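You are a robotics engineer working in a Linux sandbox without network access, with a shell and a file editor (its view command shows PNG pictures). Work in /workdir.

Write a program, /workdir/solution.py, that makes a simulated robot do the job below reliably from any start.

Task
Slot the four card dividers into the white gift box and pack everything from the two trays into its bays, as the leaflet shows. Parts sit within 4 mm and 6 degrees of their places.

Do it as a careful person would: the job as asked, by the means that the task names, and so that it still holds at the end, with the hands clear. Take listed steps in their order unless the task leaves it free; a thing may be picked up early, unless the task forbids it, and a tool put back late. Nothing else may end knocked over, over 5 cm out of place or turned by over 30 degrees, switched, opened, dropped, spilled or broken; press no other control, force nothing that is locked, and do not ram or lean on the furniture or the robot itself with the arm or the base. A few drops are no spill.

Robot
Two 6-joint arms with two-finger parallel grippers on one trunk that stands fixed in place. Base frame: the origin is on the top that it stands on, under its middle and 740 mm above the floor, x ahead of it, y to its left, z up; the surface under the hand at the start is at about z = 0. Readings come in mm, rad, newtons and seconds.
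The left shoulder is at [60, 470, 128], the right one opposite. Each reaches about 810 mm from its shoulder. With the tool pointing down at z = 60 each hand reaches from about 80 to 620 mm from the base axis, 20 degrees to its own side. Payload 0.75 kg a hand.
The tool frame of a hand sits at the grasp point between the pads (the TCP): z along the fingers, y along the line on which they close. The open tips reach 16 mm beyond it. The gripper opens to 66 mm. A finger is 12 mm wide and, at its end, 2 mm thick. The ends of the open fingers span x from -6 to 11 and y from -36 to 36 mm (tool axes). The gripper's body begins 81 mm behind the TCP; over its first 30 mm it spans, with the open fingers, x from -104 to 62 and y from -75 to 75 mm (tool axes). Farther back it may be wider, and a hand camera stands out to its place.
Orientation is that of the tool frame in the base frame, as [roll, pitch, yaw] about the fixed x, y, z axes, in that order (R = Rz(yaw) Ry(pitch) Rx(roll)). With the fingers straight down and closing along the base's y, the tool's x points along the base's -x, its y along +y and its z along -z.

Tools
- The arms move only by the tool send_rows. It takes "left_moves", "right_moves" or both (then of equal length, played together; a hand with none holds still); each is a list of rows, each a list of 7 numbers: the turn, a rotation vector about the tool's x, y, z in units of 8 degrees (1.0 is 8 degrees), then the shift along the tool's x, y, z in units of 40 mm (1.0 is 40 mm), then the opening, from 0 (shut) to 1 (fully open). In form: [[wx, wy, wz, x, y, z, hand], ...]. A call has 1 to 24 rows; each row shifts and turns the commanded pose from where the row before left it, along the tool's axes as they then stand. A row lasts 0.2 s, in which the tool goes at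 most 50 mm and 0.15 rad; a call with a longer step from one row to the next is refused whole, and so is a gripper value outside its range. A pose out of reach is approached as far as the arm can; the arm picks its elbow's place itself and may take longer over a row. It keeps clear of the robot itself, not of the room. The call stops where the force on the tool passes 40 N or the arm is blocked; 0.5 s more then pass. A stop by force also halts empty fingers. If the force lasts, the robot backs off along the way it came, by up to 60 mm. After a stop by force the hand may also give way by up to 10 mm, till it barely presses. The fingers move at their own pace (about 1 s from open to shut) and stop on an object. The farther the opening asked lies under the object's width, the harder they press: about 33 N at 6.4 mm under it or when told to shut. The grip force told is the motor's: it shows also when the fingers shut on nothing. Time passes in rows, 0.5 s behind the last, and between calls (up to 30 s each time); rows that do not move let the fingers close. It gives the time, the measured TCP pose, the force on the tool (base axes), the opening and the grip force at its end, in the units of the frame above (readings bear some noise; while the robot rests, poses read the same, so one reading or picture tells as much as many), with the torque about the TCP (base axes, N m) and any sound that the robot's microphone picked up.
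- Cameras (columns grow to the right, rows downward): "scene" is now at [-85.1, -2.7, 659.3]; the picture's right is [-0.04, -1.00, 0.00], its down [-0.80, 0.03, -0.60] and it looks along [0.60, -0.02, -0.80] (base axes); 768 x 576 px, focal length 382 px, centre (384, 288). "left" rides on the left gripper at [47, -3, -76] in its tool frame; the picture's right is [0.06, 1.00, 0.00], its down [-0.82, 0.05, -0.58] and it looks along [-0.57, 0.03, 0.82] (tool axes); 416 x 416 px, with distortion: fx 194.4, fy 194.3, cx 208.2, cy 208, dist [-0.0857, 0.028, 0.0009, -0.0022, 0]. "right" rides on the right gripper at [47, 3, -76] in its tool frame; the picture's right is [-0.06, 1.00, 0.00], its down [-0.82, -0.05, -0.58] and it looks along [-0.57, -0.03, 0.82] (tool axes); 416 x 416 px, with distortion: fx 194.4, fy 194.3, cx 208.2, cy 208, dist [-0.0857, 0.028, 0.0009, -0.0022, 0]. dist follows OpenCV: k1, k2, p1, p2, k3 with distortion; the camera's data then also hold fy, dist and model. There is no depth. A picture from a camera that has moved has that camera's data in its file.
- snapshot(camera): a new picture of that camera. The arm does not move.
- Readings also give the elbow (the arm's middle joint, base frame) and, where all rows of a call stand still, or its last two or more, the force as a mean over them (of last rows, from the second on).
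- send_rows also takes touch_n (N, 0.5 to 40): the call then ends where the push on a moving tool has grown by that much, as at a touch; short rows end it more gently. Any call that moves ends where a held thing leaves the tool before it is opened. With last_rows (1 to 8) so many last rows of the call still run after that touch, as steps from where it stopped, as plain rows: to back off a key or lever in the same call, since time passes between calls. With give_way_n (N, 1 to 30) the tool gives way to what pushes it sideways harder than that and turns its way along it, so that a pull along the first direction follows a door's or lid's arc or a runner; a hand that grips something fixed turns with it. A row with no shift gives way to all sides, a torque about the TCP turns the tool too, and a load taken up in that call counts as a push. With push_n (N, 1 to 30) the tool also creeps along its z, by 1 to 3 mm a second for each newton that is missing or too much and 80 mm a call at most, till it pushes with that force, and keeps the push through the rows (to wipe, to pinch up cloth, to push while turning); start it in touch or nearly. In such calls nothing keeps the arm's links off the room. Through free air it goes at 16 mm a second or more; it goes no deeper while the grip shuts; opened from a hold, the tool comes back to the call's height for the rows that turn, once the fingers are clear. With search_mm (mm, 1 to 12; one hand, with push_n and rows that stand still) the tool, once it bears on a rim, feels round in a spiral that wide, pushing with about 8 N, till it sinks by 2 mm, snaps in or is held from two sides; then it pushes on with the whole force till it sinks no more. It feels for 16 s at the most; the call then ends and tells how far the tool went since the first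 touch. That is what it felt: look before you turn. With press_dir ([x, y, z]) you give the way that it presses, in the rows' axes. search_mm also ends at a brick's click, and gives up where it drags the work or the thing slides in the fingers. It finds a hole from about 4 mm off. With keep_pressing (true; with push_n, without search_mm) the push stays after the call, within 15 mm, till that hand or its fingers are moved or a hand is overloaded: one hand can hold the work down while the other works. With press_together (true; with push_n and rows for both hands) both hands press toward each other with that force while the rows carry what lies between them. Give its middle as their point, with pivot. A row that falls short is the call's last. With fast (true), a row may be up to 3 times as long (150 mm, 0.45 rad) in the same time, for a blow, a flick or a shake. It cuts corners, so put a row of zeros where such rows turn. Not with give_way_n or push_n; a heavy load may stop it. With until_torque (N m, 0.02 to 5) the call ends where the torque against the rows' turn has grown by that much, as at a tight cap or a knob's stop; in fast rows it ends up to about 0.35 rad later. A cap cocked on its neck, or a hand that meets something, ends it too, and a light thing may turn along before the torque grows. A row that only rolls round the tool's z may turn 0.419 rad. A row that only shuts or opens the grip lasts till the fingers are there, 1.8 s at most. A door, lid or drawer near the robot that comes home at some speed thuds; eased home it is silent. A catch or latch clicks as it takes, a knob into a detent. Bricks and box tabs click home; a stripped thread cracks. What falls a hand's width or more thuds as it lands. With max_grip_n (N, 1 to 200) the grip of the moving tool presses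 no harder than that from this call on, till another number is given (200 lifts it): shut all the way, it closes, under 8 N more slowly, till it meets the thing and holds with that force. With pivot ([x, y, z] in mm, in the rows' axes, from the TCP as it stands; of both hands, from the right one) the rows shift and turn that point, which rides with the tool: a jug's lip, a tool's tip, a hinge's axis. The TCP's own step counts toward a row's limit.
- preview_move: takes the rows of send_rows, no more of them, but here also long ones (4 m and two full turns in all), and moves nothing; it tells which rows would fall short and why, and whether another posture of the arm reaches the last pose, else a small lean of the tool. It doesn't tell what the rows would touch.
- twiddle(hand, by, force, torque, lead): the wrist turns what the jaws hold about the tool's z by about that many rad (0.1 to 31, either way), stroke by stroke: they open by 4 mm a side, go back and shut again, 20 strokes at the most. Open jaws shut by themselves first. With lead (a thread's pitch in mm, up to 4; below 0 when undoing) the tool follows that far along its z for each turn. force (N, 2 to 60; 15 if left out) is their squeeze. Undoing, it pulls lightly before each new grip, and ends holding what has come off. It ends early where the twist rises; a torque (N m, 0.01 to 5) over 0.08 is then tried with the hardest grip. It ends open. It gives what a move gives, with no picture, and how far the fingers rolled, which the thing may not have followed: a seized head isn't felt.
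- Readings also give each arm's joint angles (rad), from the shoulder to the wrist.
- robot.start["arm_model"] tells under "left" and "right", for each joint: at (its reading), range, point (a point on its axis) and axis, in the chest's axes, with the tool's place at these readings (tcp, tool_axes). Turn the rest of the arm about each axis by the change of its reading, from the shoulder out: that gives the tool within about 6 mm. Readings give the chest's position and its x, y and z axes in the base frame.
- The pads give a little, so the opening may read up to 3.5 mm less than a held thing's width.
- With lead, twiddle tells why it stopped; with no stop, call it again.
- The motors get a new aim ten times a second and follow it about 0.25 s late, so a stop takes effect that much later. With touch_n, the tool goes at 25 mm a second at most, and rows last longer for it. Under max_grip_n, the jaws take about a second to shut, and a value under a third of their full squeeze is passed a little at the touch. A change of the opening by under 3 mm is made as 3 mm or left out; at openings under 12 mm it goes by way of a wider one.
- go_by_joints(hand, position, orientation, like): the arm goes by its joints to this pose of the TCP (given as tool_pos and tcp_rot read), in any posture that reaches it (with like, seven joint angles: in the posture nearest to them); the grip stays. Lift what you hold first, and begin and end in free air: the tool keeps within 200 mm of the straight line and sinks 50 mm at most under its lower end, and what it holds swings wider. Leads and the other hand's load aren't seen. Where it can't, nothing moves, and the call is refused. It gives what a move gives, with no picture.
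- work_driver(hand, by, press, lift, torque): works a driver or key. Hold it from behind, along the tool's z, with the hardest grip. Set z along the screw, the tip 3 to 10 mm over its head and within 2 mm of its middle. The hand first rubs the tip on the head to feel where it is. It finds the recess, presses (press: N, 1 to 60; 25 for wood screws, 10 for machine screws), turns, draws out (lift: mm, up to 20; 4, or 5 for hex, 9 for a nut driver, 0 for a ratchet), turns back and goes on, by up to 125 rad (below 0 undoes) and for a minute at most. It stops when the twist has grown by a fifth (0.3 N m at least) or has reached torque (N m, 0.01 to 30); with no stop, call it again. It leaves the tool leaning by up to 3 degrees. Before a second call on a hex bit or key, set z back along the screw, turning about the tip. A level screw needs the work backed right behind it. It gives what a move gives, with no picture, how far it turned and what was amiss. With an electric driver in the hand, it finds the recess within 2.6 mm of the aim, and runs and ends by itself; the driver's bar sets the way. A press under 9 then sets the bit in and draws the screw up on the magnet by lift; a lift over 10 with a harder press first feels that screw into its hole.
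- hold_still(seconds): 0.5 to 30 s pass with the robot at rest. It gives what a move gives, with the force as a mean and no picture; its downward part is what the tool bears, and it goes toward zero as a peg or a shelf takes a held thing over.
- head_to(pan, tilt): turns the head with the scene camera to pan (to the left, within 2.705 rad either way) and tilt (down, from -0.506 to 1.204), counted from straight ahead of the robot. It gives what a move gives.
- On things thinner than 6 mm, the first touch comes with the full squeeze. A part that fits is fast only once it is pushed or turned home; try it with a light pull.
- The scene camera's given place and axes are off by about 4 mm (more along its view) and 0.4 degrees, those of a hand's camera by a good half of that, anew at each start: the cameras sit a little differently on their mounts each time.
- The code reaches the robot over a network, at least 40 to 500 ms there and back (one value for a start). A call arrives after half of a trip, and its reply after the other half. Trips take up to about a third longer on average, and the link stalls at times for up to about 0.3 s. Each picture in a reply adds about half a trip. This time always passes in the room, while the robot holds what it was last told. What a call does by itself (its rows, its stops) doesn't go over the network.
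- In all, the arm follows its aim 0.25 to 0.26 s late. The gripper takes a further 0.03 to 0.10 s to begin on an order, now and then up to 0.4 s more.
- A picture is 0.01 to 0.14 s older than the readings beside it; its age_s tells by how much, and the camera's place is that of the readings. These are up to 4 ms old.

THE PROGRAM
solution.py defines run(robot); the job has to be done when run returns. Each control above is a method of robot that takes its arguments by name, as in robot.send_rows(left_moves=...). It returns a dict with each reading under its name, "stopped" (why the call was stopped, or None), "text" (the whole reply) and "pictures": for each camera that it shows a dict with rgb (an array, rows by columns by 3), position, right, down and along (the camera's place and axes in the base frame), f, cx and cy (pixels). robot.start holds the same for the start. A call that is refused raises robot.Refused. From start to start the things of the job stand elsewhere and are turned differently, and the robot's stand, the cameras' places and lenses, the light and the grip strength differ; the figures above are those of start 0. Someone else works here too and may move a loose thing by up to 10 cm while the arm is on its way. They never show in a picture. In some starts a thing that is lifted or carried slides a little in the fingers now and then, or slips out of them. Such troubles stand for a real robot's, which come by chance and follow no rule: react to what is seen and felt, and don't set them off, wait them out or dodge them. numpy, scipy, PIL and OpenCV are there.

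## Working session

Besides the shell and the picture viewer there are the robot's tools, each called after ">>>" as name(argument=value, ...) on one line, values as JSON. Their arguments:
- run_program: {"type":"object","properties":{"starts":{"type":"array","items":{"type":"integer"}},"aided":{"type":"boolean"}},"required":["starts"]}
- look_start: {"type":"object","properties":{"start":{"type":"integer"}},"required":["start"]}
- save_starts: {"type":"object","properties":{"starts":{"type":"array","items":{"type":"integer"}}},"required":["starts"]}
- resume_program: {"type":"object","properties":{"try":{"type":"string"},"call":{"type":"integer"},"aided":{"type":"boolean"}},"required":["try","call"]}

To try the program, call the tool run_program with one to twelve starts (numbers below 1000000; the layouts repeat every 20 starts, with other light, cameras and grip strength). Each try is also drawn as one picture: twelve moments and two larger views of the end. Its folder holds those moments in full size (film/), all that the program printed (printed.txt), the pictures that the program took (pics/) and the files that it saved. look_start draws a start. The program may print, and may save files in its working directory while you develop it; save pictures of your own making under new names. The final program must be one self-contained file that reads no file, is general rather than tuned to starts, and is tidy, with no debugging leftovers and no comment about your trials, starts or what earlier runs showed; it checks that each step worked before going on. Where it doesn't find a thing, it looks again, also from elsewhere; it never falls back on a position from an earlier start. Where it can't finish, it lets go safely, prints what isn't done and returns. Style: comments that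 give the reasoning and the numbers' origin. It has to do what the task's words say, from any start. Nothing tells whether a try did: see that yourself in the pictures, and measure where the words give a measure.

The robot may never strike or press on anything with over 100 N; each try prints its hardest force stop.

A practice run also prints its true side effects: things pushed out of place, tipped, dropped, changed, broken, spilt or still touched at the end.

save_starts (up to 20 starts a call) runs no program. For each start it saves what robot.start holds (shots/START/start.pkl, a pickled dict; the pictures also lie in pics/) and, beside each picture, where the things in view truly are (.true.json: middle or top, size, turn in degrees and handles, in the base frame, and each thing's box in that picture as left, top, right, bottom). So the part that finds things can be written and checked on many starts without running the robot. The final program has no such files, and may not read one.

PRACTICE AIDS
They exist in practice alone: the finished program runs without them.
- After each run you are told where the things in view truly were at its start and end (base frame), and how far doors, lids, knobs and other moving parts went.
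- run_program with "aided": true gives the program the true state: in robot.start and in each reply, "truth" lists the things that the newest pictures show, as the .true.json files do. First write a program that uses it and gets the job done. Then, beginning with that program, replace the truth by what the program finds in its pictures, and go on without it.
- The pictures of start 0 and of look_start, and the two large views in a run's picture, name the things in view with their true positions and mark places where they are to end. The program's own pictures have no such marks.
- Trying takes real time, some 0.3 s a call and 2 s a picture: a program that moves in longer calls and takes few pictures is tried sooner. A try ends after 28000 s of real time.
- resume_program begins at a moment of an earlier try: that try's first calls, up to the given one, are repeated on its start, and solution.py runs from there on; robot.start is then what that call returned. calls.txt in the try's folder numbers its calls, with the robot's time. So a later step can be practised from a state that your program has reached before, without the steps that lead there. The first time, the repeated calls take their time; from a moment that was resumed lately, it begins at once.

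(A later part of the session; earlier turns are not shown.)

```bash
cd /workdir && cat src/g_rig.py src/h_survey.py
```

```text
# ----------------------------------------------------------------------------
# Moving and looking
# ----------------------------------------------------------------------------
FINGERTIPS = np.array([(x, y, TIP) for x in (-6, 9) for y in (-15, 15)], float)
CLEAR = 118.0  # the height at which things travel: 30 mm over the bottles, the tallest things here
PRESS = 3.0    # N: several times the weight of what is dragged, and far too little to dent a carton


def within_reach(arm, T):
    """A pose, drawn in toward the shoulder as far as needed, or moved off it: a wall stands beside the elbow."""
    inward = unit(np.r_[arm.points[1, :2] - T[:2, 3], 0])
    while arm.stretch(T) > 588 and np.linalg.norm(arm.points[1, :2] - T[:2, 3]) > 100:
        T = shifted(T, 3 * inward)
    while arm.elbow_out(T) > 50:
        T = shifted(T, (1.5, -2.5 * arm.sign, 0))
    return T


class Rig:
    def __init__(self, robot):
        self.robot, self.world = robot, World(robot.start)
        self.arms = self.world.arms

    def other(self, arm):
        return self.arms[arm is self.arms[0]]

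    def held(self, arm):
        return next((thing for thing in self.world.things if thing.holder is arm), None)

    def call(self, control, **arguments):
        try:
            reply = getattr(self.robot, control)(**arguments)
        except self.robot.Refused as refusal:
            raise Trouble('%s was refused: %s' % (control, refusal))
        for arm in self.arms:
            before = arm.pose
            arm.read(reply)
            self.world.moved(arm, before)
        return reply

    def anchor(self, arm):
        """Rows go on from the last command, which a stop leaves unknown. This gives a known one."""
        aim = arm.solve(raised(arm.reading, 5), arm.q, arm.q) + arm.sag
        T = arm.chain(aim)[0]
        self.call('go_by_joints', hand=arm.side, position=T[:3, 3].tolist(),
                  orientation=Rotation.from_matrix(T[:3, :3]).as_euler('xyz').tolist(),
                  like=np.insert(arm.q, 2, 0).tolist())
        arm.aim, arm.heading = aim, np.zeros(6)

    def send(self, arm, waypoints, pace=40.0, force=(0, 0, 0), **options):
        """Through true poses, at a pace in mm a row. Two still rows at the end let the joints come to rest."""
        if arm.aim is None:
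            self.anchor(arm)
        aims = [aim + arm.lead_for(force) for aim in arm.aims_along(waypoints, pace)]
        rows = [[*map(float, row), arm.opening / OPEN] for row in arm.rows_for(aims) + [[0] * 6] * 2]
        last, arm.aim = arm.aim, None
        for first in range(0, len(rows), 24):
            reply = self.call('send_rows', **{arm.side + '_moves': rows[first:first + 24]}, **options)
            if reply['stopped'] or 'out of reach' in reply['text']:
                raise Trouble('the %s arm was stopped: %s' % (arm.side, reply['stopped'] or 'out of reach'))
        arm.aim = last

    def move(self, arm, waypoints, pace=40.0):
        self.send(arm, waypoints, pace)
        arm.learn_lag()

    def creep(self, arm, T, step=6.0, line=raised):
        """Go down to a pose in short steps, correcting on the way. Tells how far above it the hand stays.

        Corrections that ride on a steady descent hold the line to about 0.4 mm. The hand is soft, so
        it meets things with a few newtons only; two steps in a row that fall well short show that.
        """
        poor = 0
        for _ in range(int(abs(arm.pose[2, 3] - T[2, 3]) / step) + 5):
            left = arm.pose[2, 3] - T[2, 3]
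            height = left * (1 - 1 / np.ceil(left / step - 0.2)) if left > step else 0.0
            self.move(arm, [line(T, height)], pace=step / 2.5)
            short = arm.pose[2, 3] - T[2, 3] - height
            poor = poor + 1 if short > (left - height) * 0.6 else 0
            if poor == 2 or (height == 0 and short < 1.0):
                break
        return arm.pose[2, 3] - T[2, 3]

    def drag(self, arm, shift, turn):
        """Press the fingertips on what lies under them, and draw and turn them along. Tells how far they went.

        The pull grows by what the soft arm gives over the way that is left, so it can't overshoot.
        """
        force = np.array([0, 0, -PRESS])
        self.send(arm, [raised(arm.pose, -1)], force=force)
        start = apply(arm.pose, POINT)
        goal = shifted(about(start, pose(yaw=turn)) @ arm.pose, shift)
        for _ in range(14):
            self.send(arm, [goal], 1.5, force)
            went = (apply(arm.pose, POINT) - start) * (1, 1, 0)
            force += 0.14 * unit(shift - went) * max(1.5, np.linalg.norm(shift - went))
            if (shift - went) @ unit(shift) < 0.3 or np.linalg.norm(force[:2]) > PRESS:
                break
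        self.send(arm, [arm.pose], force=(0, 0, -PRESS))
        return went

    def fingers(self, arm, opening, force=None):
        arm.opening = min(opening, OPEN)
        self.send(arm, [], **({} if force is None else {'max_grip_n': force}))

    def extremes(self, arm):
        """The fingertips and the corners of what they hold, in the tool's axes."""
        thing = self.held(arm)
        return FINGERTIPS if thing is None else np.r_[FINGERTIPS, apply(thing.local, thing.shape.corners)]

    def above(self, arm, T, height):
        """A pose, raised if need be till the hand and its load are all above a height."""
        return within_reach(arm, raised(T, max(0.0, height - apply(T, self.extremes(arm))[:, 2].min())))

    def travel(self, arm, T):
        """Up, across at a clear height, and down to a pose."""
        A, B = (self.above(arm, X, CLEAR) for X in (arm.pose, T))
        way = [glide(A, B, share) for share in (0.25, 0.5, 0.75)]
        self.move(arm, [A, *(within_reach(arm, X) for X in way if arm.elbow_out(X) > 55), B, T])

    def park(self, arm):
        """Beside its tray, where the hand hides nothing from the scene camera."""
        T = pose(300, arm.sign * 500, 230) @ DOWN
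        if apart(arm.pose, T)[0] > 30:
            self.travel(arm, T)

    def overview(self):
        """A picture of the whole scene."""
        for arm in self.arms:
            self.park(arm)
        return self.picture(None)

    def picture(self, arm):
        name = 'scene' if arm is None else arm.side
        return self.robot.snapshot(camera=name)['pictures'][name]

    def look(self, arm):
        return self.world.look(self.picture(arm), arm)

    def follow(self, arms, thing, doubt=None, perches=(), least=0.0):
        """Look from some hands. Pick up a thing's trail if it has shifted within a doubt, or what is under it has.

        The thing counts as lost if its match stays under `least`.
        """
        world, pictures = self.world, [self.picture(arm) for arm in arms]
        views, ground = world.look_together(pictures, arms), world.ground(thing.middle)
        if ground and world.support(ground, 100) < 0.45:
            if world.chase(views, ground, resting(ground.shape, ground.pose, 12, 3)):
                views = world.look_together(pictures, arms)
            if world.support(ground, 100) < 0.28:
                raise Trouble('the %s is not where it was' % ground.kind)
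        if doubt is not None and world.chase(views, thing, doubt, perches):
            world.look_together(pictures, arms)
        if world.support(thing) < least:
            thing.lost = True
            raise Trouble('the %s is not where it should be' % thing.kind)


# ----------------------------------------------------------------------------
# Taking stock, and finding again what has moved
# ----------------------------------------------------------------------------
# How many there are of each small thing, and how it is turned on its tray.
KIT = {'tube': (2, 0), 'charger': (2, 0), 'insert': (1, 0), 'dental kit': (1, 0), 'comb': (1, 0),
       'cotton buds': (1, 0), 'cable': (1, 90), 'tea': (1, 90), 'towel': (2, 0), 'battery': (2, 0), 'bottle': (2, 0)}
# The dividers stand in a rack. One looks like the next, so they are sought together.
RACK = [('long divider', pose())] + [('short divider', pose(-RACK_PITCH * k, yaw=-90)) for k in (1, 2, 3)]
RACK_SHAPE = joined([(SHAPES[kind], T) for kind, T in RACK])
# The axes of a thing that can point up when it has toppled. A tube can stand on its cap, or lie on its face.
UP = (0, 0, 1)
FACES = [(0, 1, 0), (0, -1, 0), (1, 0, 0), (-1, 0, 0), (0, 0, -1)]
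TUBE_OVER = TUBE_AXIS @ pose(roll=180) @ inv(TUBE_AXIS)
TOPPLED = {**dict.fromkeys(('battery', 'tea', 'charger', *CARTONS), FACES), 'insert': FACES[:4], 'bottle': FACES[:1],
           'short divider': FACES[:2], 'long divider': FACES[2:4], 'tube': [tuple(TUBE_AXIS[:3, 0]), tuple(TUBE_OVER[2, :3])]}


def stance(thing, T):
    """Of the axes of a thing that can point up, the one that comes nearest to it at a pose."""
    return max([UP] + TOPPLED.get(thing.kind, []), key=lambda up: T[2, :3] @ up)


def laid(world, shape, T, up):
    """The pose nearest to T in which a shape rests with a given axis of its own pointing up."""
    axis = T[:3, :3] @ up
    turn = unit(np.cross(axis, (0, 1e-6, 1))) * np.arccos(np.clip(axis[2], -1, 1))
    T = about(apply(T, shape.middle), twist(np.r_[0, 0, 0, turn])) @ T
    return raised(T, world.level(shape, T) - (T[2, 3] if up == UP else lowest(shape, T)))


def widest_turn(thing):
    """Only a tube and a bottle have two different ends, and a whole tray is never turned far."""
    return 180 if thing.kind in ('tube', 'bottle') else 30 if thing.kind in FURNITURE else 90


def turns_of(shape, T, most):
    """The turns to try in a search: fine enough that no corner of the shape moves by more than 3.5 mm."""
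    step = 360.0 if shape.is_round and tilt_of(T) < 45 else min(12.0, 200 / shape.radius)
    return np.arange(-int(most / step), int(most / step) + 1) * step


def sightings(world, view, shape, T, half, turn, count):
    """Scored poses of a shape within `half` mm and `turn` degrees of T, the best first."""
    others, turns, found = world.bodies(), turns_of(shape, T, turn), []
    peaks = [(score, raised(X, world.level(shape, X) - world.level(shape, T)))
             for score, X in search(view, shape, T, half, turns, 4 if shape.radius > LARGE else 2, 6 * count)]
    for score, X in itertools.islice((peak for peak in peaks if world.is_free(shape, peak[1])), count):
        fits = snaps([view], shape, X, others, resting(shape, X, 4, 3), 8 if shape.radius > LARGE else 1)
        X, match, points = max(fits, key=lambda fit: fit[1])
        if match > 0.4 and points > 13 and world.is_free(shape, X):
            found.append((match + 0.5 * score, X))
    return sorted(found, key=lambda item: -item[0])


def missing(world):
    wanted = dict({kind: count for kind, (count, _) in KIT.items()}, **{'long divider': 1, 'box': 1, 'tray': 2})
    return [kind for kind, count in wanted.items() if len(world.of_kind(kind)) < count]


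def find_furniture(world, picture):
    """The box in the middle and a tray on either side of it. Each teaches the camera's pose and tint for the next."""
    for kind, y in (('box', -40), ('tray', 290), ('tray', -350)):
        if not any(abs(thing.pose[1, 3] - y) < 170 for thing in world.of_kind(kind)):
            view = world.look(picture, None) if world.things else world.view(picture, None)
            for _, T in sightings(world, view, SHAPES[kind], pose(330, y), 160, 25, 12)[:1]:
                world.add(kind, laid(world, SHAPES[kind], T, UP))


def find_kit(world, view, trays, turn):
    """Look for all that is missing on and around trays. The surest sighting takes its place first."""
    found = []
    for tray, kind in itertools.product(trays, missing(world)):
        floor = pose(*tray.pose[:2, 3], FLOOR, yaw_of(tray.pose))
        if kind == 'long divider':
            found += [(score + 0.2, kind, tray, T) for score, T in sightings(world, view, RACK_SHAPE, floor, 140, turn, 4)]
        elif kind in KIT:
            count, yaw = KIT[kind]
            found += [(score, kind, tray, T) for score, T in
                      sightings(world, view, SHAPES[kind], floor @ pose(yaw=yaw), 140, turn, count + 3)]
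    for score, kind, tray, T in sorted(found, key=lambda item: -item[0]):
        parts = RACK if kind == 'long divider' else [(kind, pose())]
        if score > 0.7 and kind in missing(world) and all(world.is_free(SHAPES[k], T @ X) for k, X in parts):
            for k, X in parts:
                world.add(k, T @ X)
            if parts is RACK:
                tray.shape = SHAPES['tray with rack']


def viewpoint(arm, target, yaw, pitch, distance, roll=0.0):
    """A tool pose from which the hand's camera has a target in the open part of its picture."""
    T = pose(0, 0, 0, yaw, pitch, roll) @ DOWN
    camera = T @ arm.mount
    ray = camera[:3, :3] @ unit(np.array([0, -0.3, 1]))
    return within_reach(arm, shifted(T, target - distance * ray - camera[:3, 3]))


def close_views(rig, point):
    """Views of a point from the nearer free hand, from the first three different sides that it can reach."""
    arm, sides = min(rig.arms, key=lambda arm: (rig.held(arm) is not None, -arm.sign * point[1])), []
    for yaw, pitch in (0, -10), (-70, -10), (-30, -30), (-100, -30), (-35, 0), (0, 15), (-100, 15), (40, 0), (0, 35):
        T = viewpoint(arm, point, arm.sign * yaw, pitch, 260)
        if len(sides) < 3 and reaches(arm, T, 0, 0) and all(apart(T @ arm.mount, side)[0] > 60 for side in sides):
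            sides.append(T @ arm.mount)
            rig.travel(arm, T)
            yield rig.look(arm)


def calibrate(rig, arm):
    """Pictures of the known things from different postures teach the arm's errors."""
    world = rig.world
    box = world.box.pose[:3, 3]
    tray = max((thing.pose[:3, 3] for thing in world.of_kind('tray')), key=lambda place: arm.sign * place[1])
    pictures, aligned, agreed = [rig.picture(arm)], 0, 0
    for share, yaw, pitch, roll, distance in ((0.3, -20, 0, 0, 330), (0, 20, -15, 0, 270), (0, -80, 0, 0, 270),
                                              (1, -80, -25, 0, 290), (1, -35, -10, -15, 270), (1, 0, -15, 0, 260)):
        rig.travel(arm, viewpoint(arm, tray + share * (box - tray), arm.sign * yaw, pitch, distance, arm.sign * roll))
        pictures.append(rig.picture(arm))
        aligned += world.align_fingers(pictures, arm)
        agreed += world.look(pictures[-1], arm, rough=agreed < 2).fit > 0.6
    if agreed < 4 or not aligned:
        raise Trouble("the %s hand's pictures do not agree with the scene" % arm.side)


def take_stock(rig):
    """Find everything, first with the scene camera and then, for what is missing, from the hands."""
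    world = rig.world
    for turn in (12, 45):
        if missing(world):
            picture = rig.overview()
            find_furniture(world, picture)
            find_kit(world, world.look(picture, None), world.of_kind('tray'), turn)
            world.look(picture, None)
    if set(FURNITURE) & set(missing(world)):
        raise Trouble('the box and both trays were not found')
    for arm in rig.arms:
        calibrate(rig, arm)
        rig.park(arm)
    for tray in world.of_kind('tray'):
        for view in close_views(rig, tray.pose[:3, 3]) if missing(world) else ():
            find_kit(world, view, [tray], 45)
    review(rig)


def seek(world, view, thing, half):
    """Where a thing has been shifted to, within `half` mm of where it last was; None if it isn't seen."""
    shape, was_lost, thing.lost = world.loaded(thing), thing.lost, True
    T = laid(world, shape, thing.pose, stance(thing, thing.pose))
    found = sightings(world, view, shape, T, half, widest_turn(thing), 6)
    thing.lost = was_lost
    return next((X for score, X in found if score > 0.7), None)


class Changes:
    """What the scene camera shows otherwise than before a thing was taken. Only there can the thing have fallen."""

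    def __init__(self, world, view, thing):
        self.shape, self.others, self.view = thing.shape, world.bodies(thing) + view.blinds, copy.copy(view)
        self.mask = np.ones(view.rgb.shape[:2], np.uint8)
        if thing.before is not None:
            old, T = thing.before
            change = cv2.GaussianBlur(np.log(view.smooth / old.smooth), (0, 0), 0.8)
            self.mask[np.abs(change).max(2) < 0.06] = 0  # twice the grain
            cv2.fillConvexPoly(self.mask, cv2.convexHull(view.project(apply(T, self.shape.corners)).astype(np.int32)), 1)
            self.mask = cv2.dilate(self.mask, np.ones((3, 3)))
            self.view.smooth = np.where(self.mask[..., None], view.smooth, np.float32((255, DARK, 255)))

    def share(self, T):
        """How much of the thing, at a pose, lies in the changed parts. What is hidden counts half."""
        edges, origin = self.shape.edges[:, :3], self.view.T[:3, 3]
        points = apply(T, 0.9 * edges[::len(edges) // 100] + 0.1 * self.shape.middle)
        hidden = cast(self.others, origin, unit(points - origin))[0] < np.linalg.norm(points - origin, axis=1)
        return np.where(hidden, 0.5, sample(self.mask, self.view.project(points))).mean()


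def slants(thing):
    """Axes of a thing that may point up when it is propped by one end or leans sideways. A long thing slants less."""
    angles = [(20, 0), (0, 37), (17, 90)] if thing.kind in DIVIDERS else [(17, 0), (0, 37), (37, 0)]
    return [tuple(pose(yaw=90 * (thing.kind == 'long divider'))[:3, :3] @ pose(pitch=side * pitch, roll=side * roll)[2, :3])
            for pitch, roll in angles for side in (1, -1)]


def falls(world, view, thing, spot, changes):
    """Rough poses into which a thing may have fallen near a spot, at any height. Opposite faces look alike."""
    shape, guesses = thing.shape, []
    for up in [UP] + slants(thing) + [up for up in TOPPLED.get(thing.kind, []) if sum(up) > 0]:
        found = []
        for rise in (0, 20, 45):
            T = raised(laid(world, shape, shifted(thing.pose, spot - thing.middle), up), rise)
            peaks = search(view, shape, T, 120, turns_of(shape, T, widest_turn(thing)), 2, 16)
            peaks = sorted(((score * changes.share(X) - rise / 1000, X) for score, X in peaks), key=lambda peak: -peak[0])
            found += itertools.islice((peak for peak in peaks if world.is_free(shape, raised(peak[1], 15))), 1)
        guesses += sorted(found, key=lambda peak: -peak[0])[:2]
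    return [T for _, T in sorted(guesses, key=lambda peak: -peak[0])[:12]]


def marks_shown(world, view, thing, T):
    """How plainly a view shows a thing's marks where a pose would have them: above 0 if they are there, below if not."""
    total, origin = 0.0, view.T[:3, 3]
    for mark in MARKS.get(thing.kind, []):
        points = apply(T, np.linspace(mark.first, mark.last, 9) + np.outer((0, -1, 1), mark.aside)[:, None])
        rays, uv = (points[1:] - origin).reshape(-1, 3), view.project(points)
        depth = cast([(thing.shape, T)] + world.bodies(thing) + view.blinds, origin, unit(rays))[0]
        facing = abs(unit(rays.mean(0)) @ unit(np.cross(points[0, 1] - points[0, 0], points[1, 0] - points[0, 0])))
        if (depth > np.linalg.norm(rays, axis=1) - 6).all() and facing > 0.3 and view.sees(uv).all():
            light = np.log(sample(view.smooth, uv)).mean((1, 2))
            total += facing * (np.clip(min((light[1:] - light[0]) / mark.darker), 0, 1) - mark.lack)
    return total


def oriented(world, views, thing, T):
    """Of a pose and its half turns, the one that the marks speak for; else the one nearest to how the thing last was.

    A thing without marks is the same either way up.
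    """
    def merit(X):
        marks = sum(marks_shown(world, view, thing, X) for view in views) if thing.kind in MARKS else X[2, 2] > 0.5
        return marks - apart(X, thing.pose)[1] / 1000

    shape = thing.shape
    turns = [about(shape.middle, pose(**{axis: 180})) for axis in ('yaw', 'pitch', 'roll') if not shape.is_round]
    return max([T] + [T @ turn for turn in ([TUBE_OVER] if thing.kind == 'tube' else turns)], key=merit)


def examine(world, views, thing, guesses, changes):
    """Fit rough poses of a thing to several views. Gives the likeliest, with a score; lying plainly counts for it."""
    def borrowed(T):
        """The share of the outline that lies on the edges of known things, and so proves nothing."""
        return np.hstack([tree.query(Outline(view, [(shape, T)] + others + view.blinds, [0]).uv)[0] < 2
                          for view, tree in zip(views, edges)]).mean()

    shape, others, found = thing.shape, world.bodies(), [(0.0, None)]
    edges = [KDTree(Outline(view, others + view.blinds, range(len(others)), 1.5).uv) for view in views]
    for T, scales in itertools.product(guesses, ((0.3,), (10, 5))):
        for scale in scales:
            T, match, points = home_in(views, shape, T, others, resting(shape, T, 5, 5, scale, scale))
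        flat = laid(world, shape, T, stance(thing, T))
        rise = lowest(shape, T) - lowest(shape, flat)
        plain = abs(rise) < 3 and apart(T, flat)[1] < 4
        propped = rise > -4 and gap([(shape, T)], world.bodies()) < 4
        if match > 0.4 and points > 60 and (plain or propped) and world.is_free(shape, raised(T, 0 if plain else 3)):
            bonus = 0.1 * plain + 0.05 * (tilt_of(T) < 45) + 0.1 * np.log(points / 200) - max(0, borrowed(T) - 0.2)
            found.append((match + bonus - 0.5 * max(0, 0.9 - changes.share(T)), flat if plain else T))
    score, T = max(found, key=lambda item: item[0])
    return score, T if T is None else oriented(world, views, thing, T)


def recover(rig, thing, overview):
    """Find a lost thing. It may lie on anything and at any slant, so views from several sides must agree on it."""
    def consider(guesses):
        found.append(examine(world, views, thing, guesses, changes))
        return max(score for score, _ in found)

    world, changes, found = rig.world, Changes(rig.world, overview, thing), []
    sighted = [T for T in (seek(world, changes.view, thing, half) for half in (120, 330)) if T is not None]
    for T in [thing.pose] + sighted[-1:]:
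        spot = apply(T, thing.shape.middle) * (1, 1, 0)
        views = list(close_views(rig, spot))
        score = consider(sighted + [thing.pose])
        for view in [changes.view] + views:
            if score < 0.9:
                score = consider(falls(world, view, thing, spot, changes))
        if score >= 0.75:
            break
    score, T = max(found, key=lambda item: item[0])
    if score < 0.45:
        raise Trouble('the %s cannot be found' % thing.kind)
    world.stand(thing, T, resting(thing.shape, T, 1.5, 1.5, 1, 1.5))


def review(rig):
    """Check what is believed against the scene camera, and seek what has moved or is lost."""
    world, picture = rig.world, rig.overview()
    view = world.look(picture, None)
    for thing in world.known():
        # What is in the box is mostly hidden from here, so a poor match says little about it.
        exposed = thing is world.box or not (thing.rides_on(world.box) or thing.holder in rig.arms)
        loose = thing.kind not in FURNITURE
        T = seek(world, view, thing, 120) if exposed and world.support(thing, 10) < (0.35 if loose else 0.55) else None
        if T is not None:
            world.stand(thing, T, resting(thing.shape, T, 3, 2))
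            thing.lost = loose  # only a close look tells whether it has tipped or turned over
            view = world.look(picture, None)
    for thing in world.things:
        if thing.lost:
            recover(rig, thing, view)
```

```bash
cd /workdir && cat src/i_plan.py
```

```text
# ----------------------------------------------------------------------------
# Choosing a hand and a grip
# ----------------------------------------------------------------------------
class Grip:
    """One way to hold a thing: the tool's pose on it, its width there, the squeeze in N, a cost,
    and by how much the fingers aim lower so as to feel what the thing lies on."""

    def __init__(self, tool, width, force, cost, sink=0.0):
        self.tool, self.width, self.force, self.cost, self.sink = tool, width, force, cost, sink


def grips(spots, width, force, yaws=(0, 180), cost=0):
    """Grips from above with the fingertips at any of some spots, the best first. Leaning adds reach."""
    return [Grip(pose(*spot, yaw, pitch) @ DOWN @ pose(z=-TIP), width, force, cost + rank + abs(pitch) / 12)
            for (rank, spot), yaw, pitch in itertools.product(enumerate(spots), yaws, (0, -8, -16, -24, 8, 16))]


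def turning_grips(shape, force):
    """Grips for standing a toppled thing up: across each side that fits the hand, from all round."""
    size, options = shape.high - shape.low, []
    for across, pitch, yaw in itertools.product((pose(), pose(yaw=90), pose(roll=90)), range(0, 360, 15), (0, 180)):
        T = across @ pose(pitch=pitch) @ pose(yaw=yaw)
        tool = shifted(T, shape.middle + 0.2 * size * T[:3, 2]) @ DOWN @ pose(z=min(10, size.min() - 13) - TIP)
        options.append(Grip(tool, size @ np.abs(T[:3, 1]), force, 3))
    return [grip for grip in options if grip.width < OPEN - 1]


def tube_grips():
    """A tube is turned over by way of standing on its cap, and is then taken by its crimp to face about.
    By the round cap, a hand can take it while leaning away from a wall."""
    def grip(x, depth, width, pitch, yaw, roll=0):
        return Grip(TUBE_AXIS @ pose(x, roll=roll) @ pose(pitch=pitch) @ pose(yaw=yaw) @ DOWN @ pose(z=depth - TIP), width, 12, 3)

    return ([grip(-18, 3, 25, *angles) for angles in itertools.product(range(-230, 51, 5), (0, 180))]
            + [grip(-46, 0, 25, *angles) for angles in itertools.product((0, -15, 15), (0, 180), (22, -22, 158, -158))]
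            + [grip(47, 3, 5, 90, yaw) for yaw in (90, -90)])


def edge_grips(lengthwise):
    """A fallen divider is lifted by its edges, gently, and off its middle, which stays free for the other hand."""
    return [Grip(lengthwise @ pose(x, 0, 18, roll=roll) @ pose(0, 0, -depth, yaw, pitch) @ DOWN @ pose(z=-TIP), 36, 5,
                 abs(x) / 30 + abs(pitch) / 12 - depth / 5, 0 if depth else 2.5)
            for x, roll, yaw, (depth, pitch) in
            itertools.product((-44, 48, -72, 68), (90, -90), (0, 180), ((6, 0), (6, -15), (6, 15), (0, 0)))]


# The tips go only as deep as a safe hold needs, because the bays leave them little room. Cartons
# and soft things get a light squeeze; the thin dividers feel the full one at the first touch anyway.
GRIPS = {
    'short divider': grips([(0, 0, 20), (-12, 0, 20)], 3, 200),
    'long divider': grips([(0, 0, 20), (0, 14, 20), (0, 56, 20)], 3, 200, (90, -90)),
    'tube': grips([(-23, 0, 7.5), (-23, 0, 9.5)], 23.5, 10),
    'charger': grips([(0, 0, 16), (-12, 0, 16), (12, 0, 16)], 33, 15),
    'insert': grips([(0, 0, 16)], 3, 15),  # by the web between its holes: it is too wide for the hand
    **dict.fromkeys(CARTONS, grips([(0, 0, 9), (-12, 0, 9), (0, 0, 11), (-30, 0, 9), (30, 0, 9)], 27, 8)),
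    'cable': grips([(0, 0, 6), (0, 0, 9)], 38, 10),
    'tea': grips([(0, 0, 21)], 38, 8) + grips([(0, 0, 21)], 54, 8, (90, -90), 6),
    'towel': grips([(0, 0, 8), (-12, 0, 8), (0, 0, 10), (-26, 0, 8), (26, 0, 8)], 41, 8),
    'battery': grips([(0, 0, 50), (-15, 0, 50), (15, 0, 50)], 28, 30),
    'bottle': grips([(0, 0, 68)], 20, 25, range(0, 360, 30)),
}
TURNING_GRIPS = {
    **{kind: turning_grips(SHAPES[kind], force) for kind, force in (('battery', 33), ('bottle', 25), ('charger', 15))},
    **{kind: turning_grips(SHAPES[kind], 8) for kind in ('tea', *CARTONS)},
    # Across its thickness, the insert's holes leave the fingertips a hold only on the web between them.
    'insert': [grip for grip in turning_grips(SHAPES['insert'], 8) if grip.width > 50 or abs(grip.tool[1, 3]) < 10],
    'tube': tube_grips(),
    'short divider': edge_grips(pose()),
    'long divider': edge_grips(pose(yaw=90)),
}
LET_GO = 4.0  # the fingers open this much wider than a thing to let go of it
AJAR = 4.0    # the opening for pressing on a thing's top
SNUG = (*DIVIDERS, 'insert', 'bottle')  # these have about 1 mm of play in their places
TALL = ('battery',)                     # and this would topple if drawn by its top
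# Two things are let go beside their places by what they were measured to drift, and a tube clear of the back ribs.
OFFSETS = {'cable': (0, 1.5), 'battery': (0, -0.6), 'tube': (-0.7, 0.5)}
# Bare table that both hands reach, and beside that, where one of them can lean far to both sides.
SPARE_SPOTS = [(135, 0), (115, 0), (95, 0), (115, 75), (115, -75), (95, 75), (95, -75)]
TURNING_SPOTS = [[(110, 220 * side), (125, 170 * side), (55, 200 * side)] for side in (1, -1)]


def levelled(thing):
    """A thing's pose without a slight tilt, which the pads will take out."""
    T = thing.pose
    return T if tilt_of(T) > 7 else pose(*thing.middle, yaw_of(T)) @ inv(pose(*thing.shape.middle))


def room(world, thing, T, opening):
    """The gap between a hand at a pose and all but the thing that it handles."""
    hand = hand_bodies(T, opening)
    return gap(hand, world.bodies(thing), min(6.0, *(lowest(*body) for body in hand)))


def reaches(arm, T, rise, spare=1.0):
    """Whether a hand gets to a pose and to one above it, its wrist unwound. Plans keep some reach spare."""
    def easy(X):
        q = arm.joints_for(X, margin=0.1 + 0.1 * spare) if arm.stretch(X) < 591 - 7 * spare and arm.has_room(X) else None
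        if q is None or abs(q[3]) > 1.5 or q[4] < 0.25:  # a nearly straight wrist would whirl round
            return False
        trunk = [(MAST, pose()), (SHOULDER, arm.foot)]
        return X[0, 3] > 220 or gap(hand_bodies(arm.chain(q)[0], OPEN), trunk) > 2 + 6 * spare

    return abs(yaw_of(T @ DOWN)) < 150 - 10 * spare and easy(raised(T, rise)) and easy(T)


def strain(arm, T):
    """A small cost for a far turned wrist and a far stretched arm."""
    return abs(yaw_of(T @ DOWN)) / 200 + max(0, arm.stretch(T) - 540) / 40


def release_height(world, thing, T, opening, most):
    """How far above a pose the hand has to stay for its fingers to be clear; None if over `most`."""
    def clear(height):
        return room(world, thing, raised(T, height), opening) > 1.0

    low, high = 0.0, most
    if not clear(high):
        return None
    if clear(low):
        return low
    while high - low > 1:
        middle = (low + high) / 2
        low, high = (low, middle) if clear(middle) else (middle, high)
    return high


def clearance(world, thing, T, most):
    """The gap around a thing on its way down to a pose, up to a limit."""
    return gap([(thing.shape, raised(T, height)) for height in (4, 12, 24, 36)], world.bodies(thing), most)


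def neighbours(world, thing, T):
    """The loose things in the box that lie next to or under a thing at a pose."""
    return [other for other in world.known(thing) if other.holder is world.box and other.kind not in SNUG
            and gap([(thing.shape, T)], [other.body], 6) < 6]


def centred(world, thing, place):
    """Where to let go for a place: up to 2 mm off it, in the middle of the room that ribs and neighbours leave."""
    place = Place(place.holder, place.local @ pose(*OFFSETS.get(thing.kind, (0, 0))))
    # Of a tube, only the corners of the thin crimp come near the ribs.
    for axis in np.eye(3)[int(thing.kind == 'tube'):2] if thing.kind not in SNUG else ():
        options = [(abs(way), Place(place.holder, place.local @ pose(*way * axis))) for way in np.arange(-2, 2.1, 0.5)]
        others = [other.body for other in world.known(thing) if axis[1] or other.kind in ('box', 'long divider')]
        place = max(options, key=lambda item: gap([(thing.shape, raised(item[1].pose, 4))], others, 1.5) - item[0] / 4)[1]
    return place


def tippings(thing):
    """A thing's poses when tipped up about an edge of its underside, the slightest first, with a cost."""
    shape, options = thing.shape, []
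    # Half of the angle at which the thing would topple, and no more than the slope of a finger's back.
    most = np.minimum((25, 20), np.arctan2(shape.high[:2], shape.middle[2]) / DEG / 2) * (thing.kind not in SNUG + TALL)
    for roll, pitch in itertools.product(range(-20, 21, 4), range(-25, 26, 5)):
        if abs(pitch) <= most[0] and abs(roll) <= most[1] and min(abs(roll), abs(pitch)) <= 5:
            X = about((np.sign(pitch) * shape.high[0], -np.sign(roll) * shape.high[1]), pose(pitch=pitch, roll=roll))
            options.append(((apply(X, shape.middle)[2] - shape.middle[2]) / 2 + (abs(roll) + abs(pitch)) / 8, X))
    return sorted(options, key=lambda item: item[0])


def landing(world, arm, thing, grip, T, limit, spare=1.0):
    """The pose, relative to its place T, in which a thing is best let go, and a cost.

    The fingers are wedges, too thick for the gaps beside most things. Leaning away from a wall
    makes room for them, and a thing that already rests on one edge sinks flat without wandering.
    The cost is the free fall that remains, in mm, and a little for the tipping.
    """
    best = limit, None
    least = clearance(world, thing, T, 2.2) - 0.2  # tipping must not bring a thing closer to the walls on its way in
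    for cost, X in tippings(thing) if tilt_of(T) < 45 else [(0, pose())]:
        # A thing that falls while tipped lands on a corner, so there the fall counts for more.
        tool, weight = T @ X @ grip.tool, 1 + cost / 15
        if cost > best[0] - 1:
            break
        height = release_height(world, thing, tool, grip.width + LET_GO, (best[0] - cost) / weight)
        if height is not None and reaches(arm, raised(tool, height), RIM + 8 - height, spare) and (
                tilt_of(X) < 1 or clearance(world, thing, raised(T @ X, height), 2.2) > least):
            best = cost + weight * height, inv(T) @ raised(T @ X, height)
    return best


def best_grip(world, thing, start, goal, limit):
    """The cheapest way to take a thing from one pose to another: (cost, arm, grip); the limit and None if none."""
    best = limit, None, None
    for grip, arm in itertools.product(sorted(GRIPS[thing.kind], key=lambda grip: grip.cost), world.arms):
        ends = start @ grip.tool, goal @ grip.tool
        total = grip.cost + sum(strain(arm, T) for T in ends) + 1.5 * max(0, thing.tried[arm, grip] - 1)
        if (total < best[0] - 0.3 and reaches(arm, ends[0], 50) and reaches(arm, ends[1], RIM + 8)
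                and room(world, thing, ends[0], grip.width + 6) > 1):
            fall, release = landing(world, arm, thing, grip, goal, min(55, 4 * (best[0] - total)))
            if release is not None:
                best = total + fall / 4, arm, grip
    return best


def pressing(world, thing, place):
    """Where to put the shut fingertips on a thing to draw it to a place: the arm, and its pose on the thing.

    A thing that is turned is drawn by the end that is farther off, else by its middle.
    """
    def off(spot):
        return (apply(place.pose, spot) - apply(thing.pose, spot))[:2]

    middle = thing.shape.middle
    ends = [middle + (s * 0.65 * thing.shape.high[0], 0, 0) for s in (-1, 1)]
    end = max(ends, key=lambda spot: np.linalg.norm(off(spot)))
    spots = [end, middle] if np.linalg.norm(off(end) - off(middle)) > 1.0 else [middle]
    # A tube would only roll under the fingers at its round end, and roll back.
    for spot in [middle + (10, 0, 0)] if thing.kind == 'tube' else spots:
        over = apply(thing.pose, spot) + (0, 0, 100)
        depth, owner = cast([thing.body], over, np.array([[0, 0, -1.0]]))[:2]
        arms = sorted(world.arms, key=lambda arm: -arm.sign * over[1])
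        for roll, pitch, arm in itertools.product((0, 8, -8, 18, -18), (0, -10, -20), arms):
            T = pose(*over[:2], over[2] - depth[0], yaw_of(place.pose), pitch, roll) @ DOWN @ inv(pose(*POINT))
            if (owner[0] == 0 and reaches(arm, T, 70, 0) and reaches(arm, shifted(T, (*off(spot), 0)), 50, 0)
                    and room(world, thing, T, AJAR) > 1):
                return arm, inv(thing.pose) @ T
    return None, None


def stopovers(world, thing, any_way_up=False):
    """Where a hand can leave a thing for a new grip: on the table, but an upright divider only in a free slot."""
    def is_open(place):
        body = [(thing.shape, raised(place.pose, 1))]
        return (max(apart(place.pose, thing.pose)) > 15 and thing.tried[place.spot] < 3 and gap(body, [(MAST, pose())]) > 5
                and gap(body, world.bodies(thing), 30) > (0.3 if place.holder else 20))

    stances = [UP] * (thing.kind not in DIVIDERS) + TOPPLED.get(thing.kind, []) * any_way_up
    places = [Place(world.box, pose(0, y, FLOOR)) for y in SLOTS_Y if thing.kind == 'short divider']
    places = list(filter(is_open, places))
    for up, yaw in itertools.product(stances, range(0, 360, 45) if any_way_up else (0, 90)):
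        for spots in [SPARE_SPOTS] + TURNING_SPOTS * any_way_up:
            row = filter(is_open, (Place(None, laid(world, thing.shape, pose(*spot, 0, yaw), up)) for spot in spots))
            places += itertools.islice(row, 1 if any_way_up else None)
    return places


def last_resort(world, thing):
    """The roomiest place on the table for a held thing, however it sits in the fingers."""
    def merit(T):
        return (reaches(thing.holder, T @ inv(thing.local), 90, 0),
                gap([(thing.shape, T)], world.bodies(thing) + [(MAST, pose())], 20))

    poses = [pose(*spot, 0, yaw) @ DOWN @ thing.local for spot in SPARE_SPOTS for yaw in (0, 90, -90)]
    return Place(None, max((raised(T, -lowest(thing.shape, T)) for T in poses), key=merit))


def meetings(thing):
    """Places in the air where one hand can take a divider from the other; each leans toward its own side."""
    yaws = {'short divider': (0,), 'long divider': (90, -90)}.get(thing.kind, ())
    return [Place(None, pose(190, 0, CLEAR, roll=roll) @ pose(yaw=yaw)) for roll in (50, -50) for yaw in yaws]


def can_hold(world, thing, T, arm, grip, spare):
    """Whether a hand can hold a thing at a pose, with some room to spare."""
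    tool = T @ grip.tool
    return (tilt_of(tool @ DOWN) < 65 and abs(tool[2, 1]) < 0.7 and reaches(arm, tool, 90)
            and (abs(tool[2, 1]) < 0.05 or reaches(arm, backed_off(tool, 90), 0))
            and all(room(world, thing, tool, min(OPEN, grip.width + 6) + more) > 1 for more in {-6, 0, spare}))


def handholds(world, thing, T, spare):
    """The arms and grips that can hold a thing at a pose."""
    return [way for way in itertools.product(world.arms, GRIPS[thing.kind] + TURNING_GRIPS.get(thing.kind, []))
            if can_hold(world, thing, T, *way, spare)]


def righting(world, thing):
    """The first leg of the shortest way, by stopovers, that leaves a thing upright and square, or a divider at
    a meeting of the hands; None if there is none.

    Taken with the hand leaning one way and put down with it leaning the other, a thing turns over by a quarter.
    The search goes backward from the ends, one leg at a time.
    """
    def cost(leg):
        arm, grip, place = leg
        leans = [tilt_of(T @ grip.tool @ DOWN) / 30 for T in (thing.pose, place.pose)]
        return grip.cost + grip.width / 20 + np.square(leans).sum() + thing.tried[arm, grip] / 4

    places, first = stopovers(world, thing, any_way_up=True), handholds(world, thing, levelled(thing), 0)
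    ends = meetings(thing) or [place for place in places if tilt_of(place.pose) < 1
                               and (thing.shape.is_round or abs(yaw_of(place.pose)) < 1)]
    known = set()
    while ends and first:
        legs = [(*way, place) for place in ends for way in first if can_hold(world, thing, place.pose, *way, 12)]
        if legs:
            return min(legs, key=cost)
        onward = {way for place in ends for way in handholds(world, thing, place.pose, 12)} - known
        ends = [place for place in places if any(can_hold(world, thing, place.pose, *way, 12) for way in onward)]
        places, known = [place for place in places if place not in ends], known | onward
    return None


def route(world, thing, goal):
    """The next leg of a thing's way to a place: the arm, the grip and the leg's end; None if there is no way."""
    (cost, arm, grip), stop = best_grip(world, thing, levelled(thing), goal.pose, 30), goal
    # A stopover is worth its while if it saves about 14 mm of free fall.
    for place in stopovers(world, thing) if cost > 7 else ():
        first = best_grip(world, thing, levelled(thing), place.pose, cost - 3.5)
        second = first[1] and best_grip(world, thing, place.pose, goal.pose, cost - 3.5 - first[0])
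        if second and second[1]:
            cost, arm, grip, stop = 3 + first[0] + second[0], first[1], first[2], place
    if arm is not None:
        return arm, grip, stop
    onward = any(best_grip(world, thing, place.pose, goal.pose, 25)[1] for place in stopovers(world, thing))
    return righting(world, thing) if onward or thing.kind in DIVIDERS else None


def clearing(world, thing):
    """The nearest place to which a hemmed-in thing can be drawn, to lie flat where a hand gets at it; or None."""
    def play(T):
        through = pierces_wall(apply(inv(world.box.pose) @ T, thing.shape.corners))
        return gap([(thing.shape, raised(T, 2))], world.bodies(thing), 0) - 10 * through

    # The soft arm lets a wall guide the thing along, so the way may cut into one a little.
    ways, least = apply(pose(yaw=yaw_of(world.box.pose)), np.c_[ring(1, 1, 36), np.zeros(36)]), play(thing.pose) - 4
    for distance in (5, 10, *range(15, 200, 15)):
        ways = [way for way in ways if play(shifted(thing.pose, distance * way)) > least]
        for T in sorted((shifted(thing.pose, distance * way) for way in ways), key=play, reverse=True):
            flat = laid(world, thing.shape, T, stance(thing, T))
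            if apply(T, thing.shape.corners)[:, 0].max() < LEAFLET and play(flat) > -2 and handholds(world, thing, flat, 4):
                return Place(None, T)
    return None
```

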